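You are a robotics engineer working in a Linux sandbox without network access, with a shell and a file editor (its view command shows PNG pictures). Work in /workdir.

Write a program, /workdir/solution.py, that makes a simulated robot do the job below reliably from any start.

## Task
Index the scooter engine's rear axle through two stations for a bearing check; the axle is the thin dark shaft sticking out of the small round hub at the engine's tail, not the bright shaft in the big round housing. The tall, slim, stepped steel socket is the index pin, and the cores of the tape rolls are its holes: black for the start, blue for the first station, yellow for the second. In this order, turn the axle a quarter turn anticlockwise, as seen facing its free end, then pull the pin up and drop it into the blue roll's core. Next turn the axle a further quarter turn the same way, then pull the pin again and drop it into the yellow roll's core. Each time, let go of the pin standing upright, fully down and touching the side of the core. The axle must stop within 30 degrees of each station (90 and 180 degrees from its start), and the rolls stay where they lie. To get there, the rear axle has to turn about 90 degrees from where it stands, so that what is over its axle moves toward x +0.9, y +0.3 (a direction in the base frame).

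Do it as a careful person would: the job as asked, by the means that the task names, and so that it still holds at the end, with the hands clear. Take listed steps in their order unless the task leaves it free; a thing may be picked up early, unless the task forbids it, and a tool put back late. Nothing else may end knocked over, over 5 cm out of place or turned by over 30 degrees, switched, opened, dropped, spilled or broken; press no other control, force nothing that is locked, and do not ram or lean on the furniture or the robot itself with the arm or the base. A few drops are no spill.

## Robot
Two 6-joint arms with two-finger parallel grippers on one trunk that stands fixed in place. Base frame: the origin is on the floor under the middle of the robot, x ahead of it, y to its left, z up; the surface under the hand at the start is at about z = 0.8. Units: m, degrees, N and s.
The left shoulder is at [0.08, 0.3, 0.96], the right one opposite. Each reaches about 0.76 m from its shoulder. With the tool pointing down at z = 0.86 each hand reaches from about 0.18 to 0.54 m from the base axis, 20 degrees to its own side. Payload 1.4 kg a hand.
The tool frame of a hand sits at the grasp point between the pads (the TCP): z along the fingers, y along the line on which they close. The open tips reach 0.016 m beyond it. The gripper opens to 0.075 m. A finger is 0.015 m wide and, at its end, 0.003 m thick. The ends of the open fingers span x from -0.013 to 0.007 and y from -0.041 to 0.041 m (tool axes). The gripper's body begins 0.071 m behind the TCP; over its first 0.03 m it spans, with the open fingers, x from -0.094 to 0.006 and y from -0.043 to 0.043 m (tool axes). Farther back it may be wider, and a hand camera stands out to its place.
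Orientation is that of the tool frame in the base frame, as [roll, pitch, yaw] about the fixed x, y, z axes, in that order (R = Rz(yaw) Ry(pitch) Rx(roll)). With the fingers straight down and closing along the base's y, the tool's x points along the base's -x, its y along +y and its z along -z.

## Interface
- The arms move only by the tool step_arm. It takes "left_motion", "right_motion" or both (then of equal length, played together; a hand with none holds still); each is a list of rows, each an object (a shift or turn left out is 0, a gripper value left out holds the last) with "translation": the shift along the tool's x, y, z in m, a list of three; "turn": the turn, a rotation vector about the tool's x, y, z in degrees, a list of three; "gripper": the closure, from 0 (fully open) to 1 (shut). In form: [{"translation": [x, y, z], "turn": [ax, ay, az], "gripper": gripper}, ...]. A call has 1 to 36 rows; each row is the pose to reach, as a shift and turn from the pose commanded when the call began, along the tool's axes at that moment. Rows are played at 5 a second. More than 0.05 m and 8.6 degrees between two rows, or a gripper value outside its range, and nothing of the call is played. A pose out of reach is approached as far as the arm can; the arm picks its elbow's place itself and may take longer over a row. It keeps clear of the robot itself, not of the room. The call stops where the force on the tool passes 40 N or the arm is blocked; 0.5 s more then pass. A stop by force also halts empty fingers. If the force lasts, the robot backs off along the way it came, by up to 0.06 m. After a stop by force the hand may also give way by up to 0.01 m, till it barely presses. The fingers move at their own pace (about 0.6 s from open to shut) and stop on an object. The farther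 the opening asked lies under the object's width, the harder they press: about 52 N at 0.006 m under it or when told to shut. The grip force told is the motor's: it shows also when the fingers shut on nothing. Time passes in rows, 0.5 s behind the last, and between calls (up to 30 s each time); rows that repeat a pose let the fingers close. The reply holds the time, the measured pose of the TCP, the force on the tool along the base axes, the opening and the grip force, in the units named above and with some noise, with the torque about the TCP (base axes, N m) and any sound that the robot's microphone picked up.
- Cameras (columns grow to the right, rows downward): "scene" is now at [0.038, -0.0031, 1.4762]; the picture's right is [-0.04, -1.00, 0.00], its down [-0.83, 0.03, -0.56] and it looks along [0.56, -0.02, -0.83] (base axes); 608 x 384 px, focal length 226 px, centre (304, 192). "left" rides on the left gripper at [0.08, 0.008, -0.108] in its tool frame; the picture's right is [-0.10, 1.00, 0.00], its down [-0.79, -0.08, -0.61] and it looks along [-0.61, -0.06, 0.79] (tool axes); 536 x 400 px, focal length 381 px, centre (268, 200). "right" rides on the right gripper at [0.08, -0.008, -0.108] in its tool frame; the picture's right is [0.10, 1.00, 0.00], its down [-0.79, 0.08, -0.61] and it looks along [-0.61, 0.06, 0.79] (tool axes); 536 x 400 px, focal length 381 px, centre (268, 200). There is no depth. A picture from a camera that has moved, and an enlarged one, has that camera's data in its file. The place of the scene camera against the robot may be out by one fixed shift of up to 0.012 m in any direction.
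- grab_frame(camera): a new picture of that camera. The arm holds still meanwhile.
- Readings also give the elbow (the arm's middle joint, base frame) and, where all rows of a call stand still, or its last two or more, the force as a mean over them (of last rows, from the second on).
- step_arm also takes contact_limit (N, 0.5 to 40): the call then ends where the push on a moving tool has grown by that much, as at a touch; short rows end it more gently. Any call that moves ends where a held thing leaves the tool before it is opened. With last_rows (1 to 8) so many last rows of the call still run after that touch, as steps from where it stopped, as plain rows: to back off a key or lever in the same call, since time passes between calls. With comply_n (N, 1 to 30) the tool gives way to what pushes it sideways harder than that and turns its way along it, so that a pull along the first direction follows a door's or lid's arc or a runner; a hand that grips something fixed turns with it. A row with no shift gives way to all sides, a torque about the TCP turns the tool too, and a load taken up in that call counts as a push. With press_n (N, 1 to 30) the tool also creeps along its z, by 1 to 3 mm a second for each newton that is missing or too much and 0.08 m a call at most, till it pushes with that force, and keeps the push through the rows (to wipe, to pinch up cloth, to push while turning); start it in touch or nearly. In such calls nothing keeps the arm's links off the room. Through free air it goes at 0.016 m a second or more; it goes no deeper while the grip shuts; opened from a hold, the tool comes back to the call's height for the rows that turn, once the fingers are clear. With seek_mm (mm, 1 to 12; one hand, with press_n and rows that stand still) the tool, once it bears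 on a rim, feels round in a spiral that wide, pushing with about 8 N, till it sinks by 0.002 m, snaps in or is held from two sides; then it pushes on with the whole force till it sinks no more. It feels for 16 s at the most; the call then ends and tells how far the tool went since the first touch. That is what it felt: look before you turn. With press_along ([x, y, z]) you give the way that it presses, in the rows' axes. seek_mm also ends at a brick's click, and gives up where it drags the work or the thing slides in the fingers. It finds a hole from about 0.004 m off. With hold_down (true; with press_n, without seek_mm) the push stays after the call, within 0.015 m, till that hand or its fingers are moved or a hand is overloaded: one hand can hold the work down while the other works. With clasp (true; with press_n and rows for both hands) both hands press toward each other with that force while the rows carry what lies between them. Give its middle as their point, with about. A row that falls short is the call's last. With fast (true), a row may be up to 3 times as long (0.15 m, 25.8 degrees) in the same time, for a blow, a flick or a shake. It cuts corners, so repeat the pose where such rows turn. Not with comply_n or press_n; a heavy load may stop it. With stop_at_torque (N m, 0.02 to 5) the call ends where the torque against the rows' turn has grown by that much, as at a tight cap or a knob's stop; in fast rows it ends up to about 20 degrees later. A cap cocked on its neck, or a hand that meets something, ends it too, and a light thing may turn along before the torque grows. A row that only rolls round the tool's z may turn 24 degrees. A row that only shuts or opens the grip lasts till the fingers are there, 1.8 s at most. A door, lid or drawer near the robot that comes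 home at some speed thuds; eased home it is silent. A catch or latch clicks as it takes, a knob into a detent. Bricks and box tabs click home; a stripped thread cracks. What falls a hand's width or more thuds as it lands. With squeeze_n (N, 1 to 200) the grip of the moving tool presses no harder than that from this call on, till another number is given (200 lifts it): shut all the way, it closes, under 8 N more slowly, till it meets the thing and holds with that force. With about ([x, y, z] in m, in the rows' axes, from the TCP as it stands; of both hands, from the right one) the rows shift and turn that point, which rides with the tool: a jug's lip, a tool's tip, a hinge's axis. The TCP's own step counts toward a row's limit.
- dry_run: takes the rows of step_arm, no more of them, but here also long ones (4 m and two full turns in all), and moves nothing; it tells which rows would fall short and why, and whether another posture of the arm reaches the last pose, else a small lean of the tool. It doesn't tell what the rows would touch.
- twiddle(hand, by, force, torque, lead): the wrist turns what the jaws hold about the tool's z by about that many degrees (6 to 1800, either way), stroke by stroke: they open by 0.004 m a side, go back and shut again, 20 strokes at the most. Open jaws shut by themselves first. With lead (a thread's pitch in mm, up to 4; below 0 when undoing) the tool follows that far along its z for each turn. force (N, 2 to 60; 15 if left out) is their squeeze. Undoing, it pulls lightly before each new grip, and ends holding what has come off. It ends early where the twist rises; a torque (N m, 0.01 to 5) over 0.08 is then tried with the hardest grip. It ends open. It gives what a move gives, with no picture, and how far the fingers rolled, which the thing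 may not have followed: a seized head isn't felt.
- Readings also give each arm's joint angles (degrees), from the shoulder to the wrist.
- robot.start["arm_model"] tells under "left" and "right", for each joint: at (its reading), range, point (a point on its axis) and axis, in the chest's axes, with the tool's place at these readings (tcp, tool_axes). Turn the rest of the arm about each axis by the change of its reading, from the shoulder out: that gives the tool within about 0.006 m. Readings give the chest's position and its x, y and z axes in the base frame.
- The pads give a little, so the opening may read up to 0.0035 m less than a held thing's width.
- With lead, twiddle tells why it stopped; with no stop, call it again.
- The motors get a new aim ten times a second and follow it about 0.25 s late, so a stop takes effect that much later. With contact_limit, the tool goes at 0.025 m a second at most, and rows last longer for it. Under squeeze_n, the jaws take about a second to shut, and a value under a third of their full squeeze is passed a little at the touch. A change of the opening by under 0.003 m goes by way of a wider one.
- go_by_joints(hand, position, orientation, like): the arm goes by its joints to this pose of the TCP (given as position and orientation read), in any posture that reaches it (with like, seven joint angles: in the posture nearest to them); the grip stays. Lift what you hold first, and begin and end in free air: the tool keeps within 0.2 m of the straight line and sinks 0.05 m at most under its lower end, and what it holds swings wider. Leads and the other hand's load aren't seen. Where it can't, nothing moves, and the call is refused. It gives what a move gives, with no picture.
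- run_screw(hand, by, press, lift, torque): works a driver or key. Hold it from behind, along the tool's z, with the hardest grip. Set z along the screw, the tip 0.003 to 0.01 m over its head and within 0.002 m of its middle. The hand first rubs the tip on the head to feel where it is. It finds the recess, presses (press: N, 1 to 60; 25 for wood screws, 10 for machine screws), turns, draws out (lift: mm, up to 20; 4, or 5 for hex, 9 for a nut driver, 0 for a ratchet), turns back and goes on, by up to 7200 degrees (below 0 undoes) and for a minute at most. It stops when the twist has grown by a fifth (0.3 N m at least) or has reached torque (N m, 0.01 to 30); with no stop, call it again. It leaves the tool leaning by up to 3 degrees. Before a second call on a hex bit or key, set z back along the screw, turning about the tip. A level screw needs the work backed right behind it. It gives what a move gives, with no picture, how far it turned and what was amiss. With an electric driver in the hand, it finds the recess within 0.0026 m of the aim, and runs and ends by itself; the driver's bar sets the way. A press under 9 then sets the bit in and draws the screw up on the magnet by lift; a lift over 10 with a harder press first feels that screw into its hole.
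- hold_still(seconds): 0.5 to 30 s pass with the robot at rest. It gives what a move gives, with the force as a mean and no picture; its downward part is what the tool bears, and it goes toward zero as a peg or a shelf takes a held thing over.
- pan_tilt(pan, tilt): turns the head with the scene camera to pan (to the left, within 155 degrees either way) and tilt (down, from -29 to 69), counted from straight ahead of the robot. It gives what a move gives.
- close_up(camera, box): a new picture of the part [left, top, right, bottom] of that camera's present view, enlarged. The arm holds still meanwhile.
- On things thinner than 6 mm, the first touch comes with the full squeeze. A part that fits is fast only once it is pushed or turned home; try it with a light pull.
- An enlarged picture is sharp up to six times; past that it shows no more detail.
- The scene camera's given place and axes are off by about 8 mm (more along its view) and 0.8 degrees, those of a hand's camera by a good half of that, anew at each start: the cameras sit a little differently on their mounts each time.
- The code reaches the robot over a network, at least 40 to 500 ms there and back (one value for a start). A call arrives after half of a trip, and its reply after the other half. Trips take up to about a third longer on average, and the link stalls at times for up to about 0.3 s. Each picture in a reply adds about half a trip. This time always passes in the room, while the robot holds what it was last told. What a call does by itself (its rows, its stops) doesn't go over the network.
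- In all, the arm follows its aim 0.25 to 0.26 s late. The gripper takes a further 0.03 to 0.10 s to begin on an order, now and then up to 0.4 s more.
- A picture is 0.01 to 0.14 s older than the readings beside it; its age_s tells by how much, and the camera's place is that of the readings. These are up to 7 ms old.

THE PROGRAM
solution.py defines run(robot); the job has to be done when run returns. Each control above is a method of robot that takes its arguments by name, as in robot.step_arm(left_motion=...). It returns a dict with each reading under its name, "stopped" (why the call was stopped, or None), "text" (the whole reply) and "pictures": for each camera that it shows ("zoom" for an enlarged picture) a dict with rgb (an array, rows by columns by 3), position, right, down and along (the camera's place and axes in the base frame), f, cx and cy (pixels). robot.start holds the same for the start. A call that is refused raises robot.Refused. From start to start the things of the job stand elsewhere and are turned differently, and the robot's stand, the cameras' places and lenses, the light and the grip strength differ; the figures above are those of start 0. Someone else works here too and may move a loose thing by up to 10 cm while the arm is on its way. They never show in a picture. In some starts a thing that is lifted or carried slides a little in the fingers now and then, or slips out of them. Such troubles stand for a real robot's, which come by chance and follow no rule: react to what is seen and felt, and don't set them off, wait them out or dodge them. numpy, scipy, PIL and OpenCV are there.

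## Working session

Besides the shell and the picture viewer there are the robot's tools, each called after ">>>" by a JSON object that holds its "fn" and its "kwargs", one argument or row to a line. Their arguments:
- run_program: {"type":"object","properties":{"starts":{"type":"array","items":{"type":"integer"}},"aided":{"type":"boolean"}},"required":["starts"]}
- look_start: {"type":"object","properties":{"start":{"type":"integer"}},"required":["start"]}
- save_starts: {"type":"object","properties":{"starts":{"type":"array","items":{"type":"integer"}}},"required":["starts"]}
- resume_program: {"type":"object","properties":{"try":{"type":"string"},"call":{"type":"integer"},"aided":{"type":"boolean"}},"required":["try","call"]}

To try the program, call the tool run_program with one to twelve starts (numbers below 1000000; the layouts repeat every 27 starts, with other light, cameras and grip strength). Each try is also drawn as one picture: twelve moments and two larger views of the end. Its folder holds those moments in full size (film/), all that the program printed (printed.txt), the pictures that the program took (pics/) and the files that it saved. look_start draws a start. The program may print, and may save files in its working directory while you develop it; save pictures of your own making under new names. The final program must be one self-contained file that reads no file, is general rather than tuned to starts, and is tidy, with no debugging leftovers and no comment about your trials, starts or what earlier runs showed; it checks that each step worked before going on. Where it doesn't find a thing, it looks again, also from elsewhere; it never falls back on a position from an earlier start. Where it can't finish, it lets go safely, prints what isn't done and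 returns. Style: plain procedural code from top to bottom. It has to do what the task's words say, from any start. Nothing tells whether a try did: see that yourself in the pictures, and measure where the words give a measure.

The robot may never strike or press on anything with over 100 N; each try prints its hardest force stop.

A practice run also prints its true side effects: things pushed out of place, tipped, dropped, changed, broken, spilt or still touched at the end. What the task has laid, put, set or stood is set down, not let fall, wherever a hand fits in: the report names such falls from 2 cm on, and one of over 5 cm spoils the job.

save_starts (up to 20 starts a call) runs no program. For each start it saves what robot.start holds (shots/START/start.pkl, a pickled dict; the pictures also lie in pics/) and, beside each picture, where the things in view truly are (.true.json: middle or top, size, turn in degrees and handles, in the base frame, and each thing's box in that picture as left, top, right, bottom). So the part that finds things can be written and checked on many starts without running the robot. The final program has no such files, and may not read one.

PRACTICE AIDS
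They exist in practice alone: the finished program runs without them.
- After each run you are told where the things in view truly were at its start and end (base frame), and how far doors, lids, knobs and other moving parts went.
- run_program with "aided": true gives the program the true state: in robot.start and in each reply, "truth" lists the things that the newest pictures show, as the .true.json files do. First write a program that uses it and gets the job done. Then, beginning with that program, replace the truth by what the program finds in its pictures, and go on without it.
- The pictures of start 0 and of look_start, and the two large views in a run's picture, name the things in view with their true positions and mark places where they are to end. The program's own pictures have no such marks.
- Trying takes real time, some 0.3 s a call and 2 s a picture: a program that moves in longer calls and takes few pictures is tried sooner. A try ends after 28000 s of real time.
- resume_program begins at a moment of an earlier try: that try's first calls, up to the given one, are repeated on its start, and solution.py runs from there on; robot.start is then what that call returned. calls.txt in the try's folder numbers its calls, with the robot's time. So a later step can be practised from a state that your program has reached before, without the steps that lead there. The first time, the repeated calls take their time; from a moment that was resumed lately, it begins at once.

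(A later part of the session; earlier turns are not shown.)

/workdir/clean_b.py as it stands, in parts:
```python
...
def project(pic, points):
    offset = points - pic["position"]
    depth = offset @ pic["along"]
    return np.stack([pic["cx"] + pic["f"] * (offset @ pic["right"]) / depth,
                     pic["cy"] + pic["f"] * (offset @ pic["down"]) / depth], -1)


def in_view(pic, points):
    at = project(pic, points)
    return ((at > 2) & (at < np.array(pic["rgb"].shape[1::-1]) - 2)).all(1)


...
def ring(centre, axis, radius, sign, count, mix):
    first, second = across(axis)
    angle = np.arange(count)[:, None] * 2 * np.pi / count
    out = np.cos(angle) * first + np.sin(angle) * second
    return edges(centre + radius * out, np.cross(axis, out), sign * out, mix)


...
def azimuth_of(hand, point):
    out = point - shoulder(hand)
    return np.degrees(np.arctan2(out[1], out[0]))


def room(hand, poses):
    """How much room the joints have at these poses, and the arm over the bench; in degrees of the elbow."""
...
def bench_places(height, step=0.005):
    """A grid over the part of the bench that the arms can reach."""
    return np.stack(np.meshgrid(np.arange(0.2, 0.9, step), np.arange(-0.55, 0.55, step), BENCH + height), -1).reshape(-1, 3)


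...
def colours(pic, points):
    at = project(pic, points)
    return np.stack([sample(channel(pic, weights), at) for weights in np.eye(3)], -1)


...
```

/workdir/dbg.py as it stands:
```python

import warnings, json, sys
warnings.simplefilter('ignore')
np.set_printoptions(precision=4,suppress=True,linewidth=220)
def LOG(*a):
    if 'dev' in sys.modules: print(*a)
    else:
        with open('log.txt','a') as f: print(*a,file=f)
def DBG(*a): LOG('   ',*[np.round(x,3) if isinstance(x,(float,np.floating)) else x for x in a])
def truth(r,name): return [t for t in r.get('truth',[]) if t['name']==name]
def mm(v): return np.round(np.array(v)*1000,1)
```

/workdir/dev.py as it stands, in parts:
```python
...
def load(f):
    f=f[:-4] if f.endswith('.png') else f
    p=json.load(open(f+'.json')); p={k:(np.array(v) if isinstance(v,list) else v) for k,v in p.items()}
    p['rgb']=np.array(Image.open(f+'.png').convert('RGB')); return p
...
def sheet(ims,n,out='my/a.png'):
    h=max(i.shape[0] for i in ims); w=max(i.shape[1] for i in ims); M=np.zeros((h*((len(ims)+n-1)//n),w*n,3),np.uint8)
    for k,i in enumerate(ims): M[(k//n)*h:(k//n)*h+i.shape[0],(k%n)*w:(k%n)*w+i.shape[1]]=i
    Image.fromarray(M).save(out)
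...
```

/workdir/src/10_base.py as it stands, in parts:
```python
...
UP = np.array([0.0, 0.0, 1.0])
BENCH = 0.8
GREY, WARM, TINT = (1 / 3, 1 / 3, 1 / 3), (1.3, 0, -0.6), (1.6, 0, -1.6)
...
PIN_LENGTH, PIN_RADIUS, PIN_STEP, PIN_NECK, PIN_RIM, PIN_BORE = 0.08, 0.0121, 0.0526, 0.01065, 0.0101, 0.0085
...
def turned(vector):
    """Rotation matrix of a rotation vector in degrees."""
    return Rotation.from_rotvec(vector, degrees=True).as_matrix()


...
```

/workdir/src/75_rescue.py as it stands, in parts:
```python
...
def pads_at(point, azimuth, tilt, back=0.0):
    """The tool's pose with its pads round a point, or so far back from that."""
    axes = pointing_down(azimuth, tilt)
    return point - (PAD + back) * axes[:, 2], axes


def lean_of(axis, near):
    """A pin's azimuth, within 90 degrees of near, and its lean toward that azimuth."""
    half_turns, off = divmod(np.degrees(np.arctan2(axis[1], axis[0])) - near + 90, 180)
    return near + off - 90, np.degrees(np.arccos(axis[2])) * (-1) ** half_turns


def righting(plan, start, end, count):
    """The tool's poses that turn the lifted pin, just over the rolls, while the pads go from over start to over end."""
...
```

```bash
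cd /workdir && grep -n -A200 DROP runs/036_start7/log.txt | cut -c1-260 | head -70
```

```text
16:DROP 3 0.05 4 t 25.6 None ANG 0.0 off [ 5.1 -1.2  4.8] [0.4 0.7 0.1] F [1.4, 0.1, -0.3] gap 0.0 38.7 [0.37, 0.2, 0.837] 53 [[0.362, 0.073], [0.304, -0.049], [0.391, 0.201]]
17-TROUBLE the pin has slipped out of the fingers
18-    spot black [0.375 0.195 0.819] 0.642 [0.29 0.72 1.19]
19-    spot blue [0.35  0.07  0.819] 0.841 [0.8  0.06 1.19]
20-    spot yellow [ 0.295 -0.055  0.819] 0.705 [1.26 1.17 0.07]
21-    spot pin 
22-       [377.7 194.5 819. ] 0.049 [379.3 186.8 841.8] [ 0.07 -0.3   0.95] 
23-       [349.5  69.  819. ] 0.077 [334.2  65.3 841.4] [-0.37 -0.21  0.91] 
24-       [292.6 -51.5 819. ] 0.080 [281.7 -49.6 841.7] [-0.32  0.18  0.93] 
25-       [350.  195.  812.1] 0.201 [358.1 194.7 834.7] [-0.77 -0.03  0.63] 
26-       [415.  210.  812.1] 0.200 [358.  194.7 834.6] [-0.78 -0.04  0.63]
27-    found [389.  196.1 809.4] [-0.7738 -0.0338  0.6325] [[377.7 194.5 819. ]
28- [349.5  69.  819. ]
29- [292.6 -51.5 819. ]]
30-found    t 32.7 None ANG 0.0 off [-0.2 -0.8 -0.9] [-0.2 -0.3  0.2] F [0.4, 0.5, 0.7] gap 0.075 0.1 [0.37, 0.2, 0.837] 53 [[0.362, 0.073], [0.304, -0.049], [0.391, 0.201]]
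31-    plan namespace(hand='left', azimuth=np.float64(2.4974274578835605), tilt=16, lean=np.float64(-50.762935806026924), height=0.066, aside=array([-0.,  0.,  0.]), end_azimuth=np.float64(102.4745957214106), end_lean=0, room=np.float64(42.99225490678372)) [34
32-    loose 0.168 [372.9 197.5 839.2] [-0.8445  0.0002  0.5355] [14.8  2.8  4.5]
33-near     t 55.0 None ANG 0.0 off [0.9 1.6 0. ] [-0.4 -0.2 -0.3] F [-4.9, 3.2, -1.6] gap 0.0389 0.0 [0.37, 0.2, 0.837] 53 [[0.362, 0.073], [0.304, -0.049], [0.391, 0.201]]
34-    loose 0.168 [368.5 197.  842.2] [-0.8432 -0.0116  0.5375] [-4.4 -0.5  3. ]
35-near     t 59.6 None ANG 0.0 off [-2.  -0.1 -4. ] [-0.1 -0.3  0.1] F [-0.5, 0.1, 1.4] gap 0.0389 0.1 [0.37, 0.2, 0.837] 53 [[0.362, 0.073], [0.304, -0.049], [0.391, 0.201]]
36-closed   t 62.2 None ANG 0.0 off [-0.9 -0.2 -4.7] [-0.2 -0.   0.1] F [0.4, -0.9, 4.0] gap 0.0207 51.6 [0.37, 0.2, 0.837] 55 [[0.362, 0.073], [0.304, -0.049], [0.392, 0.2]]
37-STOP stopped in row 14 (left hand): the held thing left the tool; the commanded pose is now the measured one []
38-righted  t 65.4 stopped in row 14 (left hand): the held thing left the tool; the commanded pose is now the measured one ANG 0.0 off [0. 0. 0.] [0. 0. 0.] F [2.9, -0.6, 0.9] gap 0.0 40.0 [0.348, 0.202, 0.838] 44 [[0.362, 0.073], [0.304, -0.049], [0.367, 0.20
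39-open     t 69.3 None ANG 0.0 off [0.2 0.2 0.1] [-0.1  0.1  0.2] F [2.4, -0.1, 0.4] gap 0.075 0.1 [0.348, 0.202, 0.838] 44 [[0.362, 0.073], [0.304, -0.049], [0.367, 0.203]]
40-    spot black [0.355 0.195 0.819] 0.697 [0.1  0.78 1.27]
41-    spot blue [0.35  0.07  0.819] 0.84 [0.81 0.06 1.2 ]
42-    spot yellow [ 0.295 -0.055  0.819] 0.71 [1.27 1.18 0.06]
43-    spot pin 
44-       [353.9 196.8 819. ] 0.044 [343.6 181.  841.3] [-0.13  0.04  0.99] 
45-       [349.5  69.  819. ] 0.046 [333.2  62.2 841.7] [-0.12  0.31  0.94] 
46-       [292.6 -51.5 819. ] 0.091 [281.5 -49.  841.2] [-0.44 -0.05  0.89] 
47-       [330.  190.  812.1] 0.171 [336.2 195.9 837.6] [-0.68 -0.06  0.73] 
48-       [390.  195.  812.1] 0.170 [335.2 196.3 836.8] [-0.71 -0.04  0.71] 
49-       [430.  225.  812.1] 0.106 [384.  179.1 819.3] [ 0.8  -0.57  0.18]
50-    found [363.3 198.3 808.2] [-0.6775 -0.0603  0.7331] [[353.9 196.8 819. ]
51- [349.5  69.  819. ]
52- [292.6 -51.5 819. ]]
53-found    t 74.1 None ANG 0.0 off [ 0.6  0.9 -1.2] [ 0.  -0.4  0.5] F [1.0, -2.5, -0.7] gap 0.075 0.0 [0.348, 0.202, 0.838] 44 [[0.362, 0.073], [0.304, -0.049], [0.367, 0.203]]
54-    plan namespace(hand='left', azimuth=np.float64(5.086060273084684), tilt=16, lean=np.float64(-42.85686998832896), height=0.066, aside=array([-0.,  0.,  0.]), end_azimuth=np.float64(101.45571407497297), end_lean=0, room=np.float64(43.655891307851476)) [33
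55-    loose 0.133 [362.3 204.7 825.5] [-0.6199 -0.2178  0.7538] [ 26.1   8.9 -12.1]
56-near     t 100.3 None ANG 0.0 off [0.9 0.5 1.2] [-0.1  0.4  0.3] F [3.5, -0.7, 0.5] gap 0.0389 0.1 [0.348, 0.202, 0.838] 44 [[0.362, 0.073], [0.304, -0.049], [0.367, 0.203]]
57-    loose 0.179 [353.5 196.4 835.3] [-0.7488  0.0942  0.6561] [-8.8 -8.4  9.8]
58-    loose 0.188 [352.  196.  837.2] [-0.749   0.0975  0.6554] [-10.3  -8.7  11.7]
59-    loose 0.187 [352.1 196.3 836.8] [-0.7477  0.0933  0.6574] [-10.2  -8.5  11.4]
60-TROUBLE the hand did not find the dropped pin
61-    spot black [0.355 0.195 0.819] 0.696 [0.1  0.77 1.27]
62-    spot blue [0.35  0.07  0.819] 0.84 [0.83 0.07 1.2 ]
63-    spot yellow [ 0.295 -0.055  0.819] 0.71 [1.25 1.17 0.08]
64-    spot pin 
65-       [353.9 196.8 819. ] 0.044 [344.1 181.5 841.5] [-0.15  0.07  0.99] 
66-       [349.5  69.  819. ] 0.055 [333.1  60.3 841.7] [-0.33  0.13  0.94] 
67-       [292.6 -51.5 819. ] 0.085 [281.6 -49.6 841.7] [-0.36 -0.05  0.93] 
68-       [330.  200.  812.1] 0.169 [336.3 195.8 837.5] [-0.68 -0.05  0.73] 
69-       [390.  195.  812.1] 0.165 [335.6 196.5 836.6] [-0.71 -0.03  0.7 ] 
70-       [430.  225.  812.1] 0.105 [384.1 179.1 819.3] [ 0.8  -0.58  0.18]
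71-    found [363.5 197.7 808.2] [-0.6798 -0.0493  0.7317] [[353.9 196.8 819. ]
72- [349.5  69.  819. ]
73- [292.6 -51.5 819. ]]
74-found    t 113.3 None ANG 0.0 off [ 0.9  1.5 -1.3] [-0.4 -0.3  0.7] F [0.9, -0.6, 2.3] gap 0.075 0.1 [0.348, 0.202, 0.838] 44 [[0.362, 0.073], [0.304, -0.049], [0.367, 0.203]]
75-    plan namespace(hand='left', azimuth=np.float64(4.146614185531831), tilt=16, lean=np.float64(-42.96768284943399), height=0.066, aside=array([-0.,  0.,  0.]), end_azimuth=np.float64(101.37793063675909), end_lean=0, room=np.float64(43.596718118082336)) [33
76-    loose 0.14 [326.5 195.8 862.6] [-0.5476  0.14    0.8249] [-9.8  0.  25.1]
77-near     t 137.8 None ANG 0.0 off [ 1.8  0.8 -0.5] [-0.5  0.6  0.2] F [2.7, -1.0, -0.8] gap 0.0389 0.1 [0.348, 0.202, 0.838] 44 [[0.362, 0.073], [0.304, -0.049], [0.367, 0.203]]
78-    loose 0.166 [344.8 202.5 846.4] [-0.7181 -0.1229  0.685 ] [ 18.4   6.7 -16.2]
79-    loose 0.173 [343.3 203.4 849.7] [-0.7366 -0.1329  0.6632] [ 16.8   7.6 -12.9]
80-    loose 0.18 [344.  203.6 848.9] [-0.7352 -0.1299  0.6653] [ 17.6   7.8 -13.7]
81-TROUBLE the hand did not find the dropped pin
82-    spot black [0.63  0.405 0.819] 0.19 [0.36 0.85 1.04]
83-    spot black [0.355 0.195 0.819] 0.698 [0.16 0.78 1.28]
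84-    spot blue [0.35  0.07  0.819] 0.84 [0.82 0.06 1.19]
85-    spot yellow [ 0.295 -0.055  0.819] 0.708 [1.26 1.18 0.06]
```

```bash
cd /workdir && cat dev.py && for f in t45.py t46.py t47.py t48.py t49.py; do echo "=== $f"; cat $f; done; ls runs/036_start10/pics | head -80 | tr '\n' ' '
```

```text
import glob, pickle, os, sys, json, time
from PIL import Image
exec(''.join(open(f).read() for f in sorted(glob.glob('/workdir/src/*.py')))+open('/workdir/dbg.py').read())
def load(f):
    f=f[:-4] if f.endswith('.png') else f
    p=json.load(open(f+'.json')); p={k:(np.array(v) if isinstance(v,list) else v) for k,v in p.items()}
    p['rgb']=np.array(Image.open(f+'.png').convert('RGB')); return p
def draw(p,curves,k=2,gamma=0.8):
    im=cv2.resize((255*(p['rgb']/255.)**gamma).astype(np.uint8),None,fx=k,fy=k,interpolation=cv2.INTER_CUBIC)
    for j,C in enumerate(curves):
        C=np.array(C); C=C[:,0] if C.ndim==3 else C
        for u,v in (project(p,C) if C.shape[-1]==3 else C): cv2.circle(im,(int(u*k),int(v*k)),1,[(0,255,0),(255,0,255),(0,255,255)][j%3],-1)
    return im
def sheet(ims,n,out='my/a.png'):
    h=max(i.shape[0] for i in ims); w=max(i.shape[1] for i in ims); M=np.zeros((h*((len(ims)+n-1)//n),w*n,3),np.uint8)
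    for k,i in enumerate(ims): M[(k//n)*h:(k//n)*h+i.shape[0],(k%n)*w:(k%n)*w+i.shape[1]]=i
    Image.fromarray(M).save(out)
Ss=sorted(int(x) for x in os.listdir('/workdir/shots') if os.path.exists(f'/workdir/shots/{x}/start.pkl'))
def shot(s): return pickle.load(open(f'/workdir/shots/{s}/start.pkl','rb'))
def crop(pic,c,curves=(),r=0.058,size=330,gamma=0.7):
    u,v=project(pic,c)*2; w=2*r*pic['f']/np.linalg.norm(c-pic['position']); k=size/(2*w)
    return cv2.warpAffine(draw(pic,list(curves),2,gamma),np.float32([[k,0,k*(w-u)],[0,k,k*(w-v)]]),(size,size),flags=cv2.INTER_AREA)
=== t45.py
from dev import *
import dev
ims=[]
ROLL={'blue':[.357,.146,.819],'yellow':[.34,-.088,.819]}
for n,c in ((142,'blue'),(171,'blue'),(343,'yellow'),(356,'yellow'),(383,'yellow'),(411,'yellow')):
    pic=load(glob.glob(f'runs/032_start133/pics/{n}_*.png')[0])
    r=fit_roll(pic,c,np.array(ROLL[c]),UP,0.05); r=fit_roll(pic,c,*r,0.014); top,nrm=r
    dev.DBG=lambda *a: (print(*a), setattr(dev,'last',a))
    f=fit_standing(pic,top-ROLL_HEIGHT*nrm,nrm); foot=np.array(dev.last[3])/1000
    print(n,mm(foot-top+ROLL_HEIGHT*nrm))
    ims.append(draw(pic,[standing_outline(pic,foot,nrm),roll_outline(pic,top,nrm,c)],2)[:, 260:900])
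sheet([cv2.resize(i,None,fx=0.8,fy=0.8,interpolation=cv2.INTER_AREA) for i in ims],3)
=== t46.py
from dev import *
import dev
from multiprocessing import Pool
dev.DBG=lambda *a: None
MOUNT={}
S=shot(Ss[0])
for h in SIDE:
    p=S['pictures'][h]; axes=Rotation.from_euler('xyz',S[h+'_orientation'],degrees=True).as_matrix(); pl=np.array(S[h+'_position'])
    MOUNT[h]=((np.array(p['position'])-pl)@axes, axes.T@np.c_[p['right'],p['down'],p['along']])
def one(f):
    j=json.load(open(f[:-4]+'.json'))
    if j['position'][2]>1.1 or j['along'][2]>-0.2 or j['f']>900: return None
    pic=load(f); best=[]
    for h in SIDE:
        axes=np.c_[pic['right'],pic['down'],pic['along']]@MOUNT[h][1].T; place=pic['position']-axes@MOUNT[h][0]
        best+=[(search(pic,finger_outline((place,axes),g),14,(-0.005,0,0.005))[0],g,h,place,axes) for g in (0.075,0.023)]
    s,g,h,place,axes=max(best,key=lambda b:b[0])
    if axes[2,2]>-0.7: return None
    guess=place+0.015*axes[:,2]; guess[2]=0.819
    for c in TAPE_COLOUR:
        r=fit_roll(pic,c,guess,UP,0.05)
        if r is not None:
            r=fit_roll(pic,c,*r,0.014)
            if r is not None: return dict(f=f,gap=g,hand=h,pose=(place,axes),colour=c,top=r[0],normal=r[1])
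if __name__=='__main__':
    fs=sorted(f for r in sys.argv[2:] for f in glob.glob(f'runs/{r}_start*/pics/*zoom.png'))
    with Pool() as P: D=[d for d in P.map(one,fs,8) if d]
    pickle.dump(D,open(sys.argv[1],'wb')); print(len(fs),len(D),sum(d['gap']>0.05 for d in D))
=== t47.py
from dev import *
import dev
D=[d for d in pickle.load(open('my/D1.pkl','rb')) if d['gap']>0.05]
dev.DBG=lambda *a: setattr(dev,'last',a)
R=[]
for d in D:
    pic=load(d['f']); n=d['normal']; fit_standing(pic,d['top']-ROLL_HEIGHT*n,n); q=dev.last[2]; foot=np.array(dev.last[3])/1000
    y=unit(flat(d['pose'][1][:,1],n)); off=np.array([np.cross(y,n),y])@(foot-d['top'])
    h=(d['pose'][0]-d['top'])@n+ROLL_HEIGHT
    R.append((q,h,*off)); d.update(q=q,h=h,off=off,foot=foot)
R=np.array(R); pickle.dump(D,open('my/S1.pkl','wb'))
for lo,hi in ((0,.033),(.033,.06),(.06,1)):
    m=(R[:,1]>lo)&(R[:,1]<=hi); print(lo,hi,m.sum(),np.percentile(R[m,0],[0,2,10,50,90]).round(2))
for d in sorted(D,key=lambda d:d['q'])[:24]: print(d['f'][5:-9],d['colour'],round(d['q'],2),mm(d['h']),mm(d['off']))
ims=[]
for d in sorted(D,key=lambda d:d['q'])[:12]:
    pic=load(d['f']); ims.append(cv2.resize(draw(pic,[standing_outline(pic,d['foot'],d['normal'])],2)[:,260:900],None,fx=0.42,fy=0.42,interpolation=cv2.INTER_AREA))
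sheet(ims,6)
=== t48.py
from dev import *
import re
num=lambda s: np.array(re.findall(r'-?\d+\.?\d*(?:e-?\d+)?',s),float)
rows=[]
for f in sorted(sum((glob.glob(f'runs/{r}_start*/log.txt') for r in ('023','025','030','031','033')),[])):
    L=open(f).read().split('\n')
    for k,l in enumerate(L):
        if l.startswith('    play'):
            def get(rng):
                pin=next(L[j] for j in rng if 'pin standing' in L[j]); roll=next(L[j] for j in rng if L[j].startswith('    roll')); stt=next(L[j] for j in rng if L[j].startswith('stands'))
                v=num(pin); n=np.r_[np.radians(v[5:7]),1]; return v[2:5]+45*n, num(roll)[2:5], num(stt)[1:3]
            try: a=get(range(k,k-9,-1)); b=get(range(k,k+12))
            except Exception as e: continue
            p=num(l)
            rows.append((f[5:-8],p[0],p[1],p[2],(b[0]-a[0])[:2],(b[1]-a[1])[:2],a[2],b[2]))
for r in rows:
    d=unit(r[5]) if np.linalg.norm(r[5])>0.2 else np.array([-.55,-.83])
    print(f'{r[0]:13s} play {r[1]:.1f} push {(75-r[2])/2-r[3]:4.1f} roll {np.linalg.norm(r[5]):.1f} pin {r[4]@d:5.2f} |{np.linalg.norm(r[4]):.1f}| off {np.linalg.norm(r[6]):.1f}->{np.linalg.norm(r[7]):.1f}')
=== t49.py
from dev import *
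ims=[]
for n in (255,257,259,261,263,301,303,305,307):
    f=glob.glob(f'runs/032_start124/pics/{n}_*.png')
    if f: ims.append(cv2.putText(draw(load(f[0]),[],1)[:400,:536].copy(),str(n),(2,14),0,0.6,(255,255,0),1))
sheet(ims,3); print(sorted(os.path.basename(f)[:-4] for f in glob.glob('runs/032_start124/pics/2[4-9]*.png')+glob.glob('runs/032_start124/pics/30*.png')))
000_left.json 000_left.png 000_right.json 000_right.png 000_scene.json 000_scene.png 008_scene.json 008_scene.png 009_zoom.json 009_zoom.png 010_scene.json 010_scene.png 011_zoom.json 011_zoom.png 012_scene.json 012_scene.png 013_zoom.json 013_zoom.png 016_left.json 016_left.png 018_zoom.json 018_zoom.png 020_zoom.json 020_zoom.png 024_zoom.json 024_zoom.png 029_zoom.json 029_zoom.png 031_zoom.json 031_zoom.png 033_zoom.json 033_zoom.png 036_zoom.json 036_zoom.png 037_left.json 037_left.png 041_zoom.json 041_zoom.png 042_zoom.json 042_zoom.png 053_scene.json 053_scene.png 054_zoom.json 054_zoom.png 055_zoom.json 055_zoom.png 056_scene.json 056_scene.png 057_zoom.json 057_zoom.png 058_scene.json 058_scene.png 059_zoom.json 059_zoom.png 060_scene.json 060_scene.png 061_zoom.json 061_zoom.png 062_zoom.json 062_zoom.png 063_zoom.json 063_zoom.png 065_zoom.json 065_zoom.png 066_zoom.json 066_zoom.png 069_scene.json 069_scene.png 070_zoom.json 070_zoom.png 072_zoom.json 072_zoom.png 073_zoom.json 073_zoom.png 074_zoom.json 074_zoom.png 075_zoom.json 075_zoom.png 077_zoom.json 077_zoom.png 
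```

```bash
cd /workdir && for r in runs/036_start{1,4,13,16}; do echo == $r; grep -E "^DROP|TROUBLE|^found|    found|righted" $r/log.txt | cut -c1-220; done; cat t43.py
```

```text
== runs/036_start1
DROP 3 0.05 4 t 30.1 None ANG 0.0 off [ 3.9 -1.5  3.8] [-0.   0.7  0.2] F [2.4, -0.5, 0.3] gap 0.0202 57.1 [0.394, 0.253, 0.84] 0 [[0.344, 0.126], [0.356, 0.014], [0.398, 0.251]]
TROUBLE the pin has slid too far in the fingers
    found [394.6 254.6 800.3] [-0.0092 -0.0213  0.9997] [[398.6 251.8 819. ]
found    t 45.0 None ANG 0.0 off [-1.3 -0.6 -1.1] [ 0.  -0.3  0.2] F [3.0, 1.1, 2.5] gap 0.0748 0.1 [0.394, 0.253, 0.84] 0 [[0.344, 0.126], [0.356, 0.014], [0.398, 0.251]]
DROP 0 0.027 4 t 107.0 None ANG 0.0 off [-2.2 -1.  -1.4] [-0.3 -0.4  0.1] F [-1.4, -0.2, 1.5] gap 0.0231 56.6 [0.346, 0.131, 0.84] 0 [[0.345, 0.127], [0.356, 0.014], [0.393, 0.252]]
TROUBLE the pin does not touch the core's side
    found [364.1  17.9 800.2] [0.0146 0.0009 0.9999] [[394.  252.9 819. ]
found    t 240.1 None ANG 0.0 off [-1.4 -1.  -0.2] [-0.1 -0.4  0.4] F [1.1, -1.3, 1.7] gap 0.0748 0.1 [0.361, 0.015, 0.84] 0 [[0.342, 0.13], [0.357, 0.012], [0.393, 0.252]]
== runs/036_start4
DROP 1 0.05 4 t 31.7 None ANG 0.0 off [4.7 0.2 6. ] [-0.2  1.   0.2] F [2.6, 0.8, 1.1] gap 0.0205 51.6 [0.449, -0.051, 0.84] 0 [[0.353, -0.15], [0.376, -0.257], [0.45, -0.05]]
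TROUBLE the pin has slid too far in the fingers
    found [449.4 -53.5 800.3] [0.0184 0.0169 0.9997] [[ 451.4  -52.9  819. ]
found    t 47.1 None ANG 0.0 off [-0.5  0.1  0.1] [-0.1 -0.   0.2] F [0.3, 0.8, 0.4] gap 0.0749 0.0 [0.45, -0.05, 0.84] 0 [[0.353, -0.15], [0.376, -0.257]]
DROP 1 0.05 1 t 87.2 None ANG 0.0 off [ 1.9  0.2 -0.1] [-0.1  0.1  0.2] F [-2.7, -0.3, -0.7] gap 0.0 28.1 [0.56, -0.16, 0.812] 90 [[0.365, -0.14], [0.376, -0.257], [0.457, -0.039]]
TROUBLE the pin has slipped out of the fingers
    found [ 563.3 -207.2  824.3] [ 0.4609  0.8739 -0.1544] [[ 457.9  -42.5  819. ]
found    t 95.0 None ANG 0.0 off [-0.2  0.1  0.3] [-0.1  0.1  0.2] F [0.2, 0.1, 0.5] gap 0.0749 0.1 [0.586, -0.171, 0.812] 90 [[0.365, -0.14], [0.376, -0.257]]
righted  t 148.9 None ANG 0.0 off [ 0.3 -2.6  5.3] [ 0.9 -0.1 -0.3] F [2.5, -0.2, -2.8] gap 0.0232 50.8 [0.434, -0.194, 0.83] 87 [[0.365, -0.14], [0.376, -0.257], [0.457, -0.039]]
    found [ 431.2 -152.5  816.4] [ 0.236  -0.9702 -0.0539] [[ 458.   -42.4  819. ]
found    t 171.3 None ANG 0.0 off [ 0.  -0.1  0.3] [-0.1 -0.   0.2] F [0.6, 0.4, -0.9] gap 0.0749 0.1 [0.439, -0.192, 0.812] 90 [[0.365, -0.14], [0.376, -0.257]]
righted  t 225.6 None ANG 0.0 off [0.9 1.1 6.8] [-1.1  0.1  0.6] F [4.0, 1.9, -2.0] gap 0.0232 51.4 [0.437, -0.189, 0.842] 93 [[0.365, -0.14], [0.376, -0.257], [0.457, -0.039]]
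    found [ 445.  -226.   812.1] [-0.1372  0.9888  0.0584] [[ 458.4  -42.7  819. ]
found    t 250.4 None ANG 0.0 off [ 0.  -0.1  0.3] [-0.2 -0.   0.1] F [-0.3, 0.2, -0.3] gap 0.0749 0.0 [0.439, -0.187, 0.812] 90 [[0.365, -0.14], [0.376, -0.257]]
righted  t 303.8 None ANG 0.0 off [ 0.1 -1.6  6.5] [ 1.  -0.3  0.2] F [4.0, 0.8, -0.6] gap 0.0232 50.7 [0.431, -0.196, 0.844] 91 [[0.365, -0.14], [0.376, -0.257], [0.457, -0.039]]
    found [ 449.9 -233.   812.1] [-0.291   0.956   0.0382] [[ 458.4  -42.7  819. ]
found    t 329.8 None ANG 0.0 off [ 0.  -0.1  0.3] [-0.2 -0.   0.1] F [-0.1, 1.3, 0.0] gap 0.0749 0.2 [0.437, -0.195, 0.812] 90 [[0.365, -0.14], [0.376, -0.257]]
righted  t 386.2 None ANG 0.0 off [-4.2 -0.1  2.6] [ 0.2 -1.7 -0.2] F [1.5, -1.2, -0.8] gap 0.0232 50.9 [0.43, -0.198, 0.866] 5 [[0.365, -0.14], [0.376, -0.257], [0.457, -0.039]]
TROUBLE the pin does not stay upright
    found [ 440.6 -198.8  800.5] [-0.0327  0.0256  0.9991] [[ 458.   -42.4  819. ]
found    t 407.0 None ANG 0.0 off [-0.1 -0.1  0.3] [-0.2 -0.   0.1] F [0.4, 0.9, -0.6] gap 0.0749 0.0 [0.437, -0.198, 0.84] 0 [[0.365, -0.14], [0.376, -0.257]]
== runs/036_start13
DROP 2 0.027 4 t 29.8 None ANG 0.0 off [ 4.7 -0.1  2.6] [0.  1.  0.2] F [-1.5, 0.9, 0.0] gap 0.0203 50.3 [0.394, 0.2, 0.841] 1 [[0.425, 0.047], [0.346, -0.043], [0.399, 0.2]]
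TROUBLE the pin has slid too far in the fingers
    found [399.8 180.8 800.4] [-0.0357  0.006   0.9993] [[399.1 180.6 819. ]
found    t 43.5 None ANG 0.0 off [-0.1 -0.2 -0.2] [-0.2 -0.3  0.3] F [3.6, -1.7, 2.4] gap 0.0749 0.1 [0.397, 0.2, 0.84] 0 [[0.425, 0.047], [0.346, -0.043], [0.399, 0.2]]
DROP 0 0.027 1 t 89.5 None ANG 0.0 off [-3.4 -0.9 -4.7] [ 0.  -0.4  0.2] F [-0.5, 0.3, 1.0] gap 0.0232 49.4 [0.426, 0.047, 0.84] 2 [[0.425, 0.047], [0.346, -0.043], [0.396, 0.201]]
== runs/036_start16
DROP 0 0.027 1 t 44.0 None ANG 0.0 off [-0.4  4.4  0.5] [-0.7  0.1 -0.4] F [3.5, 0.2, 1.4] gap 0.0205 49.8 [0.348, 0.147, 0.84] 1 [[0.33, 0.107], [0.378, -0.024], [0.396, 0.201]]
TROUBLE the pin has slid too far in the fingers
    found [375.6 143.8 800.2] [-0.015   0.0033  0.9999] [[422.3 199.6 819. ]
found    t 59.9 None ANG 0.0 off [-0.6 -1.8 -0.6] [ 0.3 -0.4  0.9] F [3.2, -1.0, 2.7] gap 0.0749 0.0 [0.348, 0.146, 0.84] 0 [[0.33, 0.107], [0.378, -0.024], [0.396, 0.201]]
DROP 0 0.05 4 t 194.8 None ANG 0.0 off [ 1.6  1.9 -0.5] [ 0.1 -0.2 -0.2] F [-2.9, 2.1, -1.2] gap 0.0 24.7 [0.305, 0.111, 0.838] 44 [[0.324, 0.111], [0.378, -0.024], [0.396, 0.201]]
TROUBLE the pin has slipped out of the fingers
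    found [359.9 109.7 808.7] [-0.7157 -0.0272  0.6979] [[422.3 199.6 819. ]
found    t 202.6 None ANG 0.0 off [-0.4 -3.2  1.7] [0.4 0.2 0.6] F [1.3, -2.6, 1.8] gap 0.0749 0.1 [0.305, 0.111, 0.838] 44 [[0.324, 0.111], [0.378, -0.024], [0.396, 0.201]]
righted  t 261.6 None ANG 0.0 off [-1.2  1.2  1.9] [-0.  -0.9  0.5] F [2.5, -1.8, 0.8] gap 0.0205 49.9 [0.373, 0.052, 0.862] 2 [[0.321, 0.114], [0.378, -0.024], [0.396, 0.201]]
    found [402.   49.5 800.2] [ 0.012  -0.0086  0.9999] [[422.3 199.6 819. ]
found    t 285.6 None ANG 0.0 off [-0.9 -1.7  1. ] [ 0.3 -0.2  0.7] F [2.4, 0.2, 1.7] gap 0.0749 0.1 [0.375, 0.051, 0.84] 0 [[0.321, 0.114], [0.378, -0.024], [0.396, 0.201]]
from dev import *
def seg(m,a): return m+np.linspace(-.04,.04,20)[:,None]*unit(np.array(a))
ims=[]
for f,m,a,rolls in (('031_start116/pics/058_zoom',[.4702,.0288,.8142],[.65,-.76,-.05],[[.3927,.0802,.819],[.43,-.11,.819],[.2778,-.119,.819]]),):
    p=load('runs/'+f); rolls=list(np.array(rolls))
    ims.append(draw(p,[seg(np.array(m),a)],1))
    for blur in (0.7,1.5,3):
        field=line_directions(p,blur,rolls)
        M=at_rest(p,CHANCE.normal(m,0.003,(2000,3)),unit(CHANCE.normal(a,0.05,(2000,3))),rolls); A=unit(CHANCE.normal(a,0.05,(2000,3)))
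        print(blur,pin_scores(p,field,M,A).max(),pin_scores(p,field,M,-A).max(), p['f']/np.linalg.norm(m-p['position'])*0.002)
fs=sorted(glob.glob('runs/030_start121/pics/*zoom.png'))
for f in fs:
    p=load(f)
    if p['position'][2]>1.3 and np.linalg.norm(project(p,np.array([.36,-.1,.8121]))-[304,192])<30 and int(os.path.basename(f)[:3])>70:
        print(f); ims.append(draw(p,[],1)); break
sheet(ims,2)
```

```bash
cd /workdir && grep -E "plan namespace|    found|    loose" runs/036_start4/log.txt | sed 's/np.float64//g' | cut -c1-300; cat t41.py t42.py | head -80
```

```text
    found [449.4 -53.5 800.3] [0.0184 0.0169 0.9997] [[ 451.4  -52.9  819. ]
    found [ 563.3 -207.2  824.3] [ 0.4609  0.8739 -0.1544] [[ 457.9  -42.5  819. ]
    plan namespace(hand='right', azimuth=(62.191474907459735), tilt=24, lean=(98.88021084482143), height=(0.04), aside=array([-0.,  0.,  0.]), end_azimuth=(-79.55854012625198), end_lean=(98.88021084482143), room=(27.40955447679051)) [ 435. -195.  800.]
    loose 0.221 [ 584.  -169.6  812.4] [0.4239 0.9051 0.0326] [ 2.3  2.7 -5.7]
    loose 0.237 [ 583.6 -168.9  813. ] [0.43   0.9025 0.0266] [-0.4  0.8  0.6]
    found [ 431.2 -152.5  816.4] [ 0.236  -0.9702 -0.0539] [[ 458.   -42.4  819. ]
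    plan namespace(hand='right', azimuth=(-76.3268870808199), tilt=0, lean=(93.08934488582165), height=(0.04), aside=array([0., 0., 0.]), end_azimuth=(91.67111692923363), end_lean=(93.08934488582165), room=(44.80525770757301)) [ 435. -190.  800.]
    loose 0.16 [ 441.1 -192.2  812.1] [ 0.1513 -0.9882 -0.0251] [ 0.5 -0.9 -2.1]
    loose 0.194 [ 440.3 -191.7  812.5] [ 0.1556 -0.9876 -0.0209] [-0.8  0.5  0.3]
    found [ 445.  -226.   812.1] [-0.1372  0.9888  0.0584] [[ 458.4  -42.7  819. ]
    plan namespace(hand='right', azimuth=(-82.10309237546555), tilt=0, lean=(-86.65005481546504), height=(0.04), aside=array([0., 0., 0.]), end_azimuth=(-79.1259700759188), end_lean=(-86.65005481546504), room=(45.0)) [ 435. -195.  800.]
    loose 0.193 [ 441.1 -188.5  811.5] [-0.0201  0.9994  0.0288] [ 1.5 -2.  -2.9]
    loose 0.245 [ 440.3 -188.8  809.1] [-0.0225  0.9997 -0.0077] [-0.8 -0.3 -2.5]
    found [ 449.9 -233.   812.1] [-0.291   0.956   0.0382] [[ 458.4  -42.7  819. ]
    plan namespace(hand='right', azimuth=(-73.0705904255467), tilt=32, lean=(-87.81212250194639), height=0.066, aside=array([0., 0., 0.]), end_azimuth=(-110.25002633895267), end_lean=0, room=(20.27088919851331)) [ 435. -195.  800.]
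    loose 0.221 [ 434.9 -200.1  807.8] [-0.1871  0.9823  0.0053] [-3.3 -5.4 -5.9]
    loose 0.212 [ 433.5 -195.3  811.2] [-0.1896  0.9813  0.0322] [-1.4  4.9  3.4]
    found [ 440.6 -198.8  800.5] [-0.0327  0.0256  0.9991] [[ 458.   -42.4  819. ]
    loose 0.294 [ 439.1 -195.9  837.5] [ 0.0402 -0.0376  0.9985] [-0.2  1.8 -2.5]
    loose 0.291 [ 438.1 -195.8  837.4] [ 0.0685 -0.0353  0.997 ] [-1.   0.2 -0.1]
    loose 0.313 [ 438.2 -195.2  838.5] [ 0.0412 -0.0374  0.9984] [-0.2  0.5  1.4]
from dev import *
def lines(pic,m,a):
    side=unit(np.cross(a,pic['position']-m)); P,D,E=pin_lines(); return (m+P@np.array([np.cross(side,a),side,a]))[(E==0)|(E*((pic['position']-m)@a)>0.04)]
if __name__=='__main__':
  fs=[f for f in sorted(glob.glob('runs/026_start113/pics/*.png')) if json.load(open(f[:-4]+'.json'))['position'][2]<1.2 and ('zoom' in f)]
  ims=[]
  for f,foot,a in zip(fs,([418.5,8,812],[410.7,19.2,808.2],[402.6,-51.9,797.9],[401.3,-55.4,800.7]),([0.464,-0.885,0.011],[0.477,-0.877,-0.045],[0.03,-0.018,1],[0,0,1])):
    pic=load(f); a=unit(a); m=np.array(foot)/1000+0.04*a
    for k in range(4):
        s,ft,b=fit_loose(pic,CHANCE.normal(m,0.008,(40000,3)),unit(CHANCE.normal(a,0.08,(40000,3)))); print(f[-12:],round(s,3),mm(ft),b.round(3),mm(np.linalg.norm(ft+0.04*b-pic['position'])))
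    ims.append(draw(pic,[lines(pic,ft+0.04*b,b)],1.5 and 2)[::1,::1])
  sheet([cv2.resize(i,None,fx=0.7,fy=0.7,interpolation=cv2.INTER_AREA) for i in ims],2)
from dev import *
import dev, re
def test(run, nth):
    files=sorted(glob.glob(run+'/pics/*.json')); files=[f[:-5] for f in files if not f.endswith('true.json')]
    scenes=[f for f in files if f.endswith('scene')]
    first=load(scenes[1]) if len(scenes)>1 else None
    # a spot_pin call = scene picture followed by >=6 zooms of the head camera
    calls=[]
    for k,f in enumerate(files):
        if f.endswith('scene'):
            z=[]
            for g in files[k+1:]:
                if not g.endswith('zoom'): break
                p=json.load(open(g+'.json'))
                if p['position'][2]>1.3: z.append(g)
                else: break
            if len(z)>=6: calls.append((f,z,k))
    log=open(run+'/log.txt').read()
    m=re.search(r'    found .*?(\[\[.*?\]\])',log,re.S); rolls=list(np.array(re.findall(r'-?[\d.]+',m.group(1)),float).reshape(3,3)/1000)
    print('==',run,len(calls),re.findall(r'found t.*gap \S+ \S+ (\[.*?\] \d+)',log)[:3])
    for f,z,k in [calls[n] for n in nth if n<len(calls)]:
        view=load(f); Z=[load(g) for g in z]
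        dev.enlarged=lambda bot,cam,view,place,r: min(Z,key=lambda p:np.linalg.norm(project(p,place)-np.array(p['rgb'].shape[1::-1])/2))
        t=time.process_time(); print(spot_pin(SimpleNamespace(first_view=first),view,rolls),time.process_time()-t)
for a in sys.argv[1:]:
    r,n=a.split(':'); test('runs/'+r,[int(x) for x in n.split(',')])
```

```bash
cd /workdir && cat > t50.py <<'E'
from dev import *
bot=SimpleNamespace(free_hands=['left','right'])
far=[np.array([2.,2,0.819])]
for hand,place in (('right',(0.437,-0.19)),('right',(0.35,-0.1)),('left',(0.4,0.1)),('left',(0.33,0.2)),('left',(0.45,0.0)),('right',(0.38,0.0))):
    mid=np.r_[place,BENCH+PIN_RADIUS]; out=azimuth_of(hand,mid); row=[]
    for rel in range(-180,180,15):
        axis=turned((out+rel)*UP)[:,0]; foot=mid-0.04*axis; best=-99
        for near in (out-60,out+60):
            azimuth,lean=lean_of(axis,near)
            for tilt in (-32,32,40):
                if abs(tilt+lean)>=61: continue
                for turn in range(-120,121,15):
                    plan=SimpleNamespace(hand=hand,azimuth=azimuth,tilt=tilt,lean=lean,height=0.066,end_azimuth=out+turn,end_lean=0)
                    point=foot+0.066*axis
                    best=max(best,room(hand,[pads_at(point,azimuth,tilt,b) for b in (0,0.07)]+righting(plan,point,mid,5)))
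        row.append(int(best))
    print(hand,place,' '.join(f'{r:4d}' for r in row))
print(' '*20,' '.join(f'{r:4d}' for r in range(-180,180,15)))
E
python3 t50.py
```

```text
right (0.437, -0.19)   27   29   36   41   44   49   20  -16  -67  -99  -99  -99  -99  -99  -99  -99  -67  -16   20   49   44   41   36   29
right (0.35, -0.1)   30   31   35   41   47   50   29    2  -28  -71  -96  -99  -99  -99  -96  -71  -28    2   29   50   47   41   35   31
left (0.4, 0.1)   27   30   37   41   45   49   19  -17  -67  -99  -99  -99  -99  -99  -99  -99  -67  -17   19   49   45   41   37   30
left (0.33, 0.2)   16   18   21   27   35   42   38   19    1  -15  -31  -44  -50  -44  -31  -15    1   19   38   42   35   27   21   18
left (0.45, 0.0)  -29  -21   -9    0   17   14  -32  -81  -99  -99  -99  -99  -99  -99  -99  -99  -99  -81  -32   14   17    0   -9  -21
right (0.38, 0.0)   17   21   25   28   39   35   10  -29  -87  -99  -99  -99  -99  -99  -99  -99  -87  -29   10   35   39   28   25   21
                     -180 -165 -150 -135 -120 -105  -90  -75  -60  -45  -30  -15    0   15   30   45   60   75   90  105  120  135  150  165
```

```bash
cd /workdir && cat > t51.py <<'E'
from dev import *
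ims=[]
for r in ('036_start10','036_start4','036_start7','032_start124','032_start127','032_start130'):
    f=sorted(glob.glob(f'runs/{r}/pics/*scene.png'))[1]; v=load(f)
    rolls=[]
    places=bench_places(PIN_RADIUS); places=places[in_view(v,places)&(places[:,0]<0.62)]
    around=colours(v,places[:,None]+ring(np.zeros(3),UP,0.025,1,12,GREY)[:,0])
    d=np.linalg.norm(around-np.median(around,axis=(0,1)),axis=-1)
    bare=np.percentile(d,85,axis=1)<0.45
    im=cv2.resize(v['rgb'],None,fx=2,fy=2,interpolation=cv2.INTER_CUBIC)
    for u,w in project(v,places[bare][::3]): cv2.circle(im,(int(2*u),int(2*w)),0,(0,255,0),-1)
    ims.append(im[200:620,250:970])
sheet(ims,2)
E
python3 t51.py
```

```text
(no output)
```

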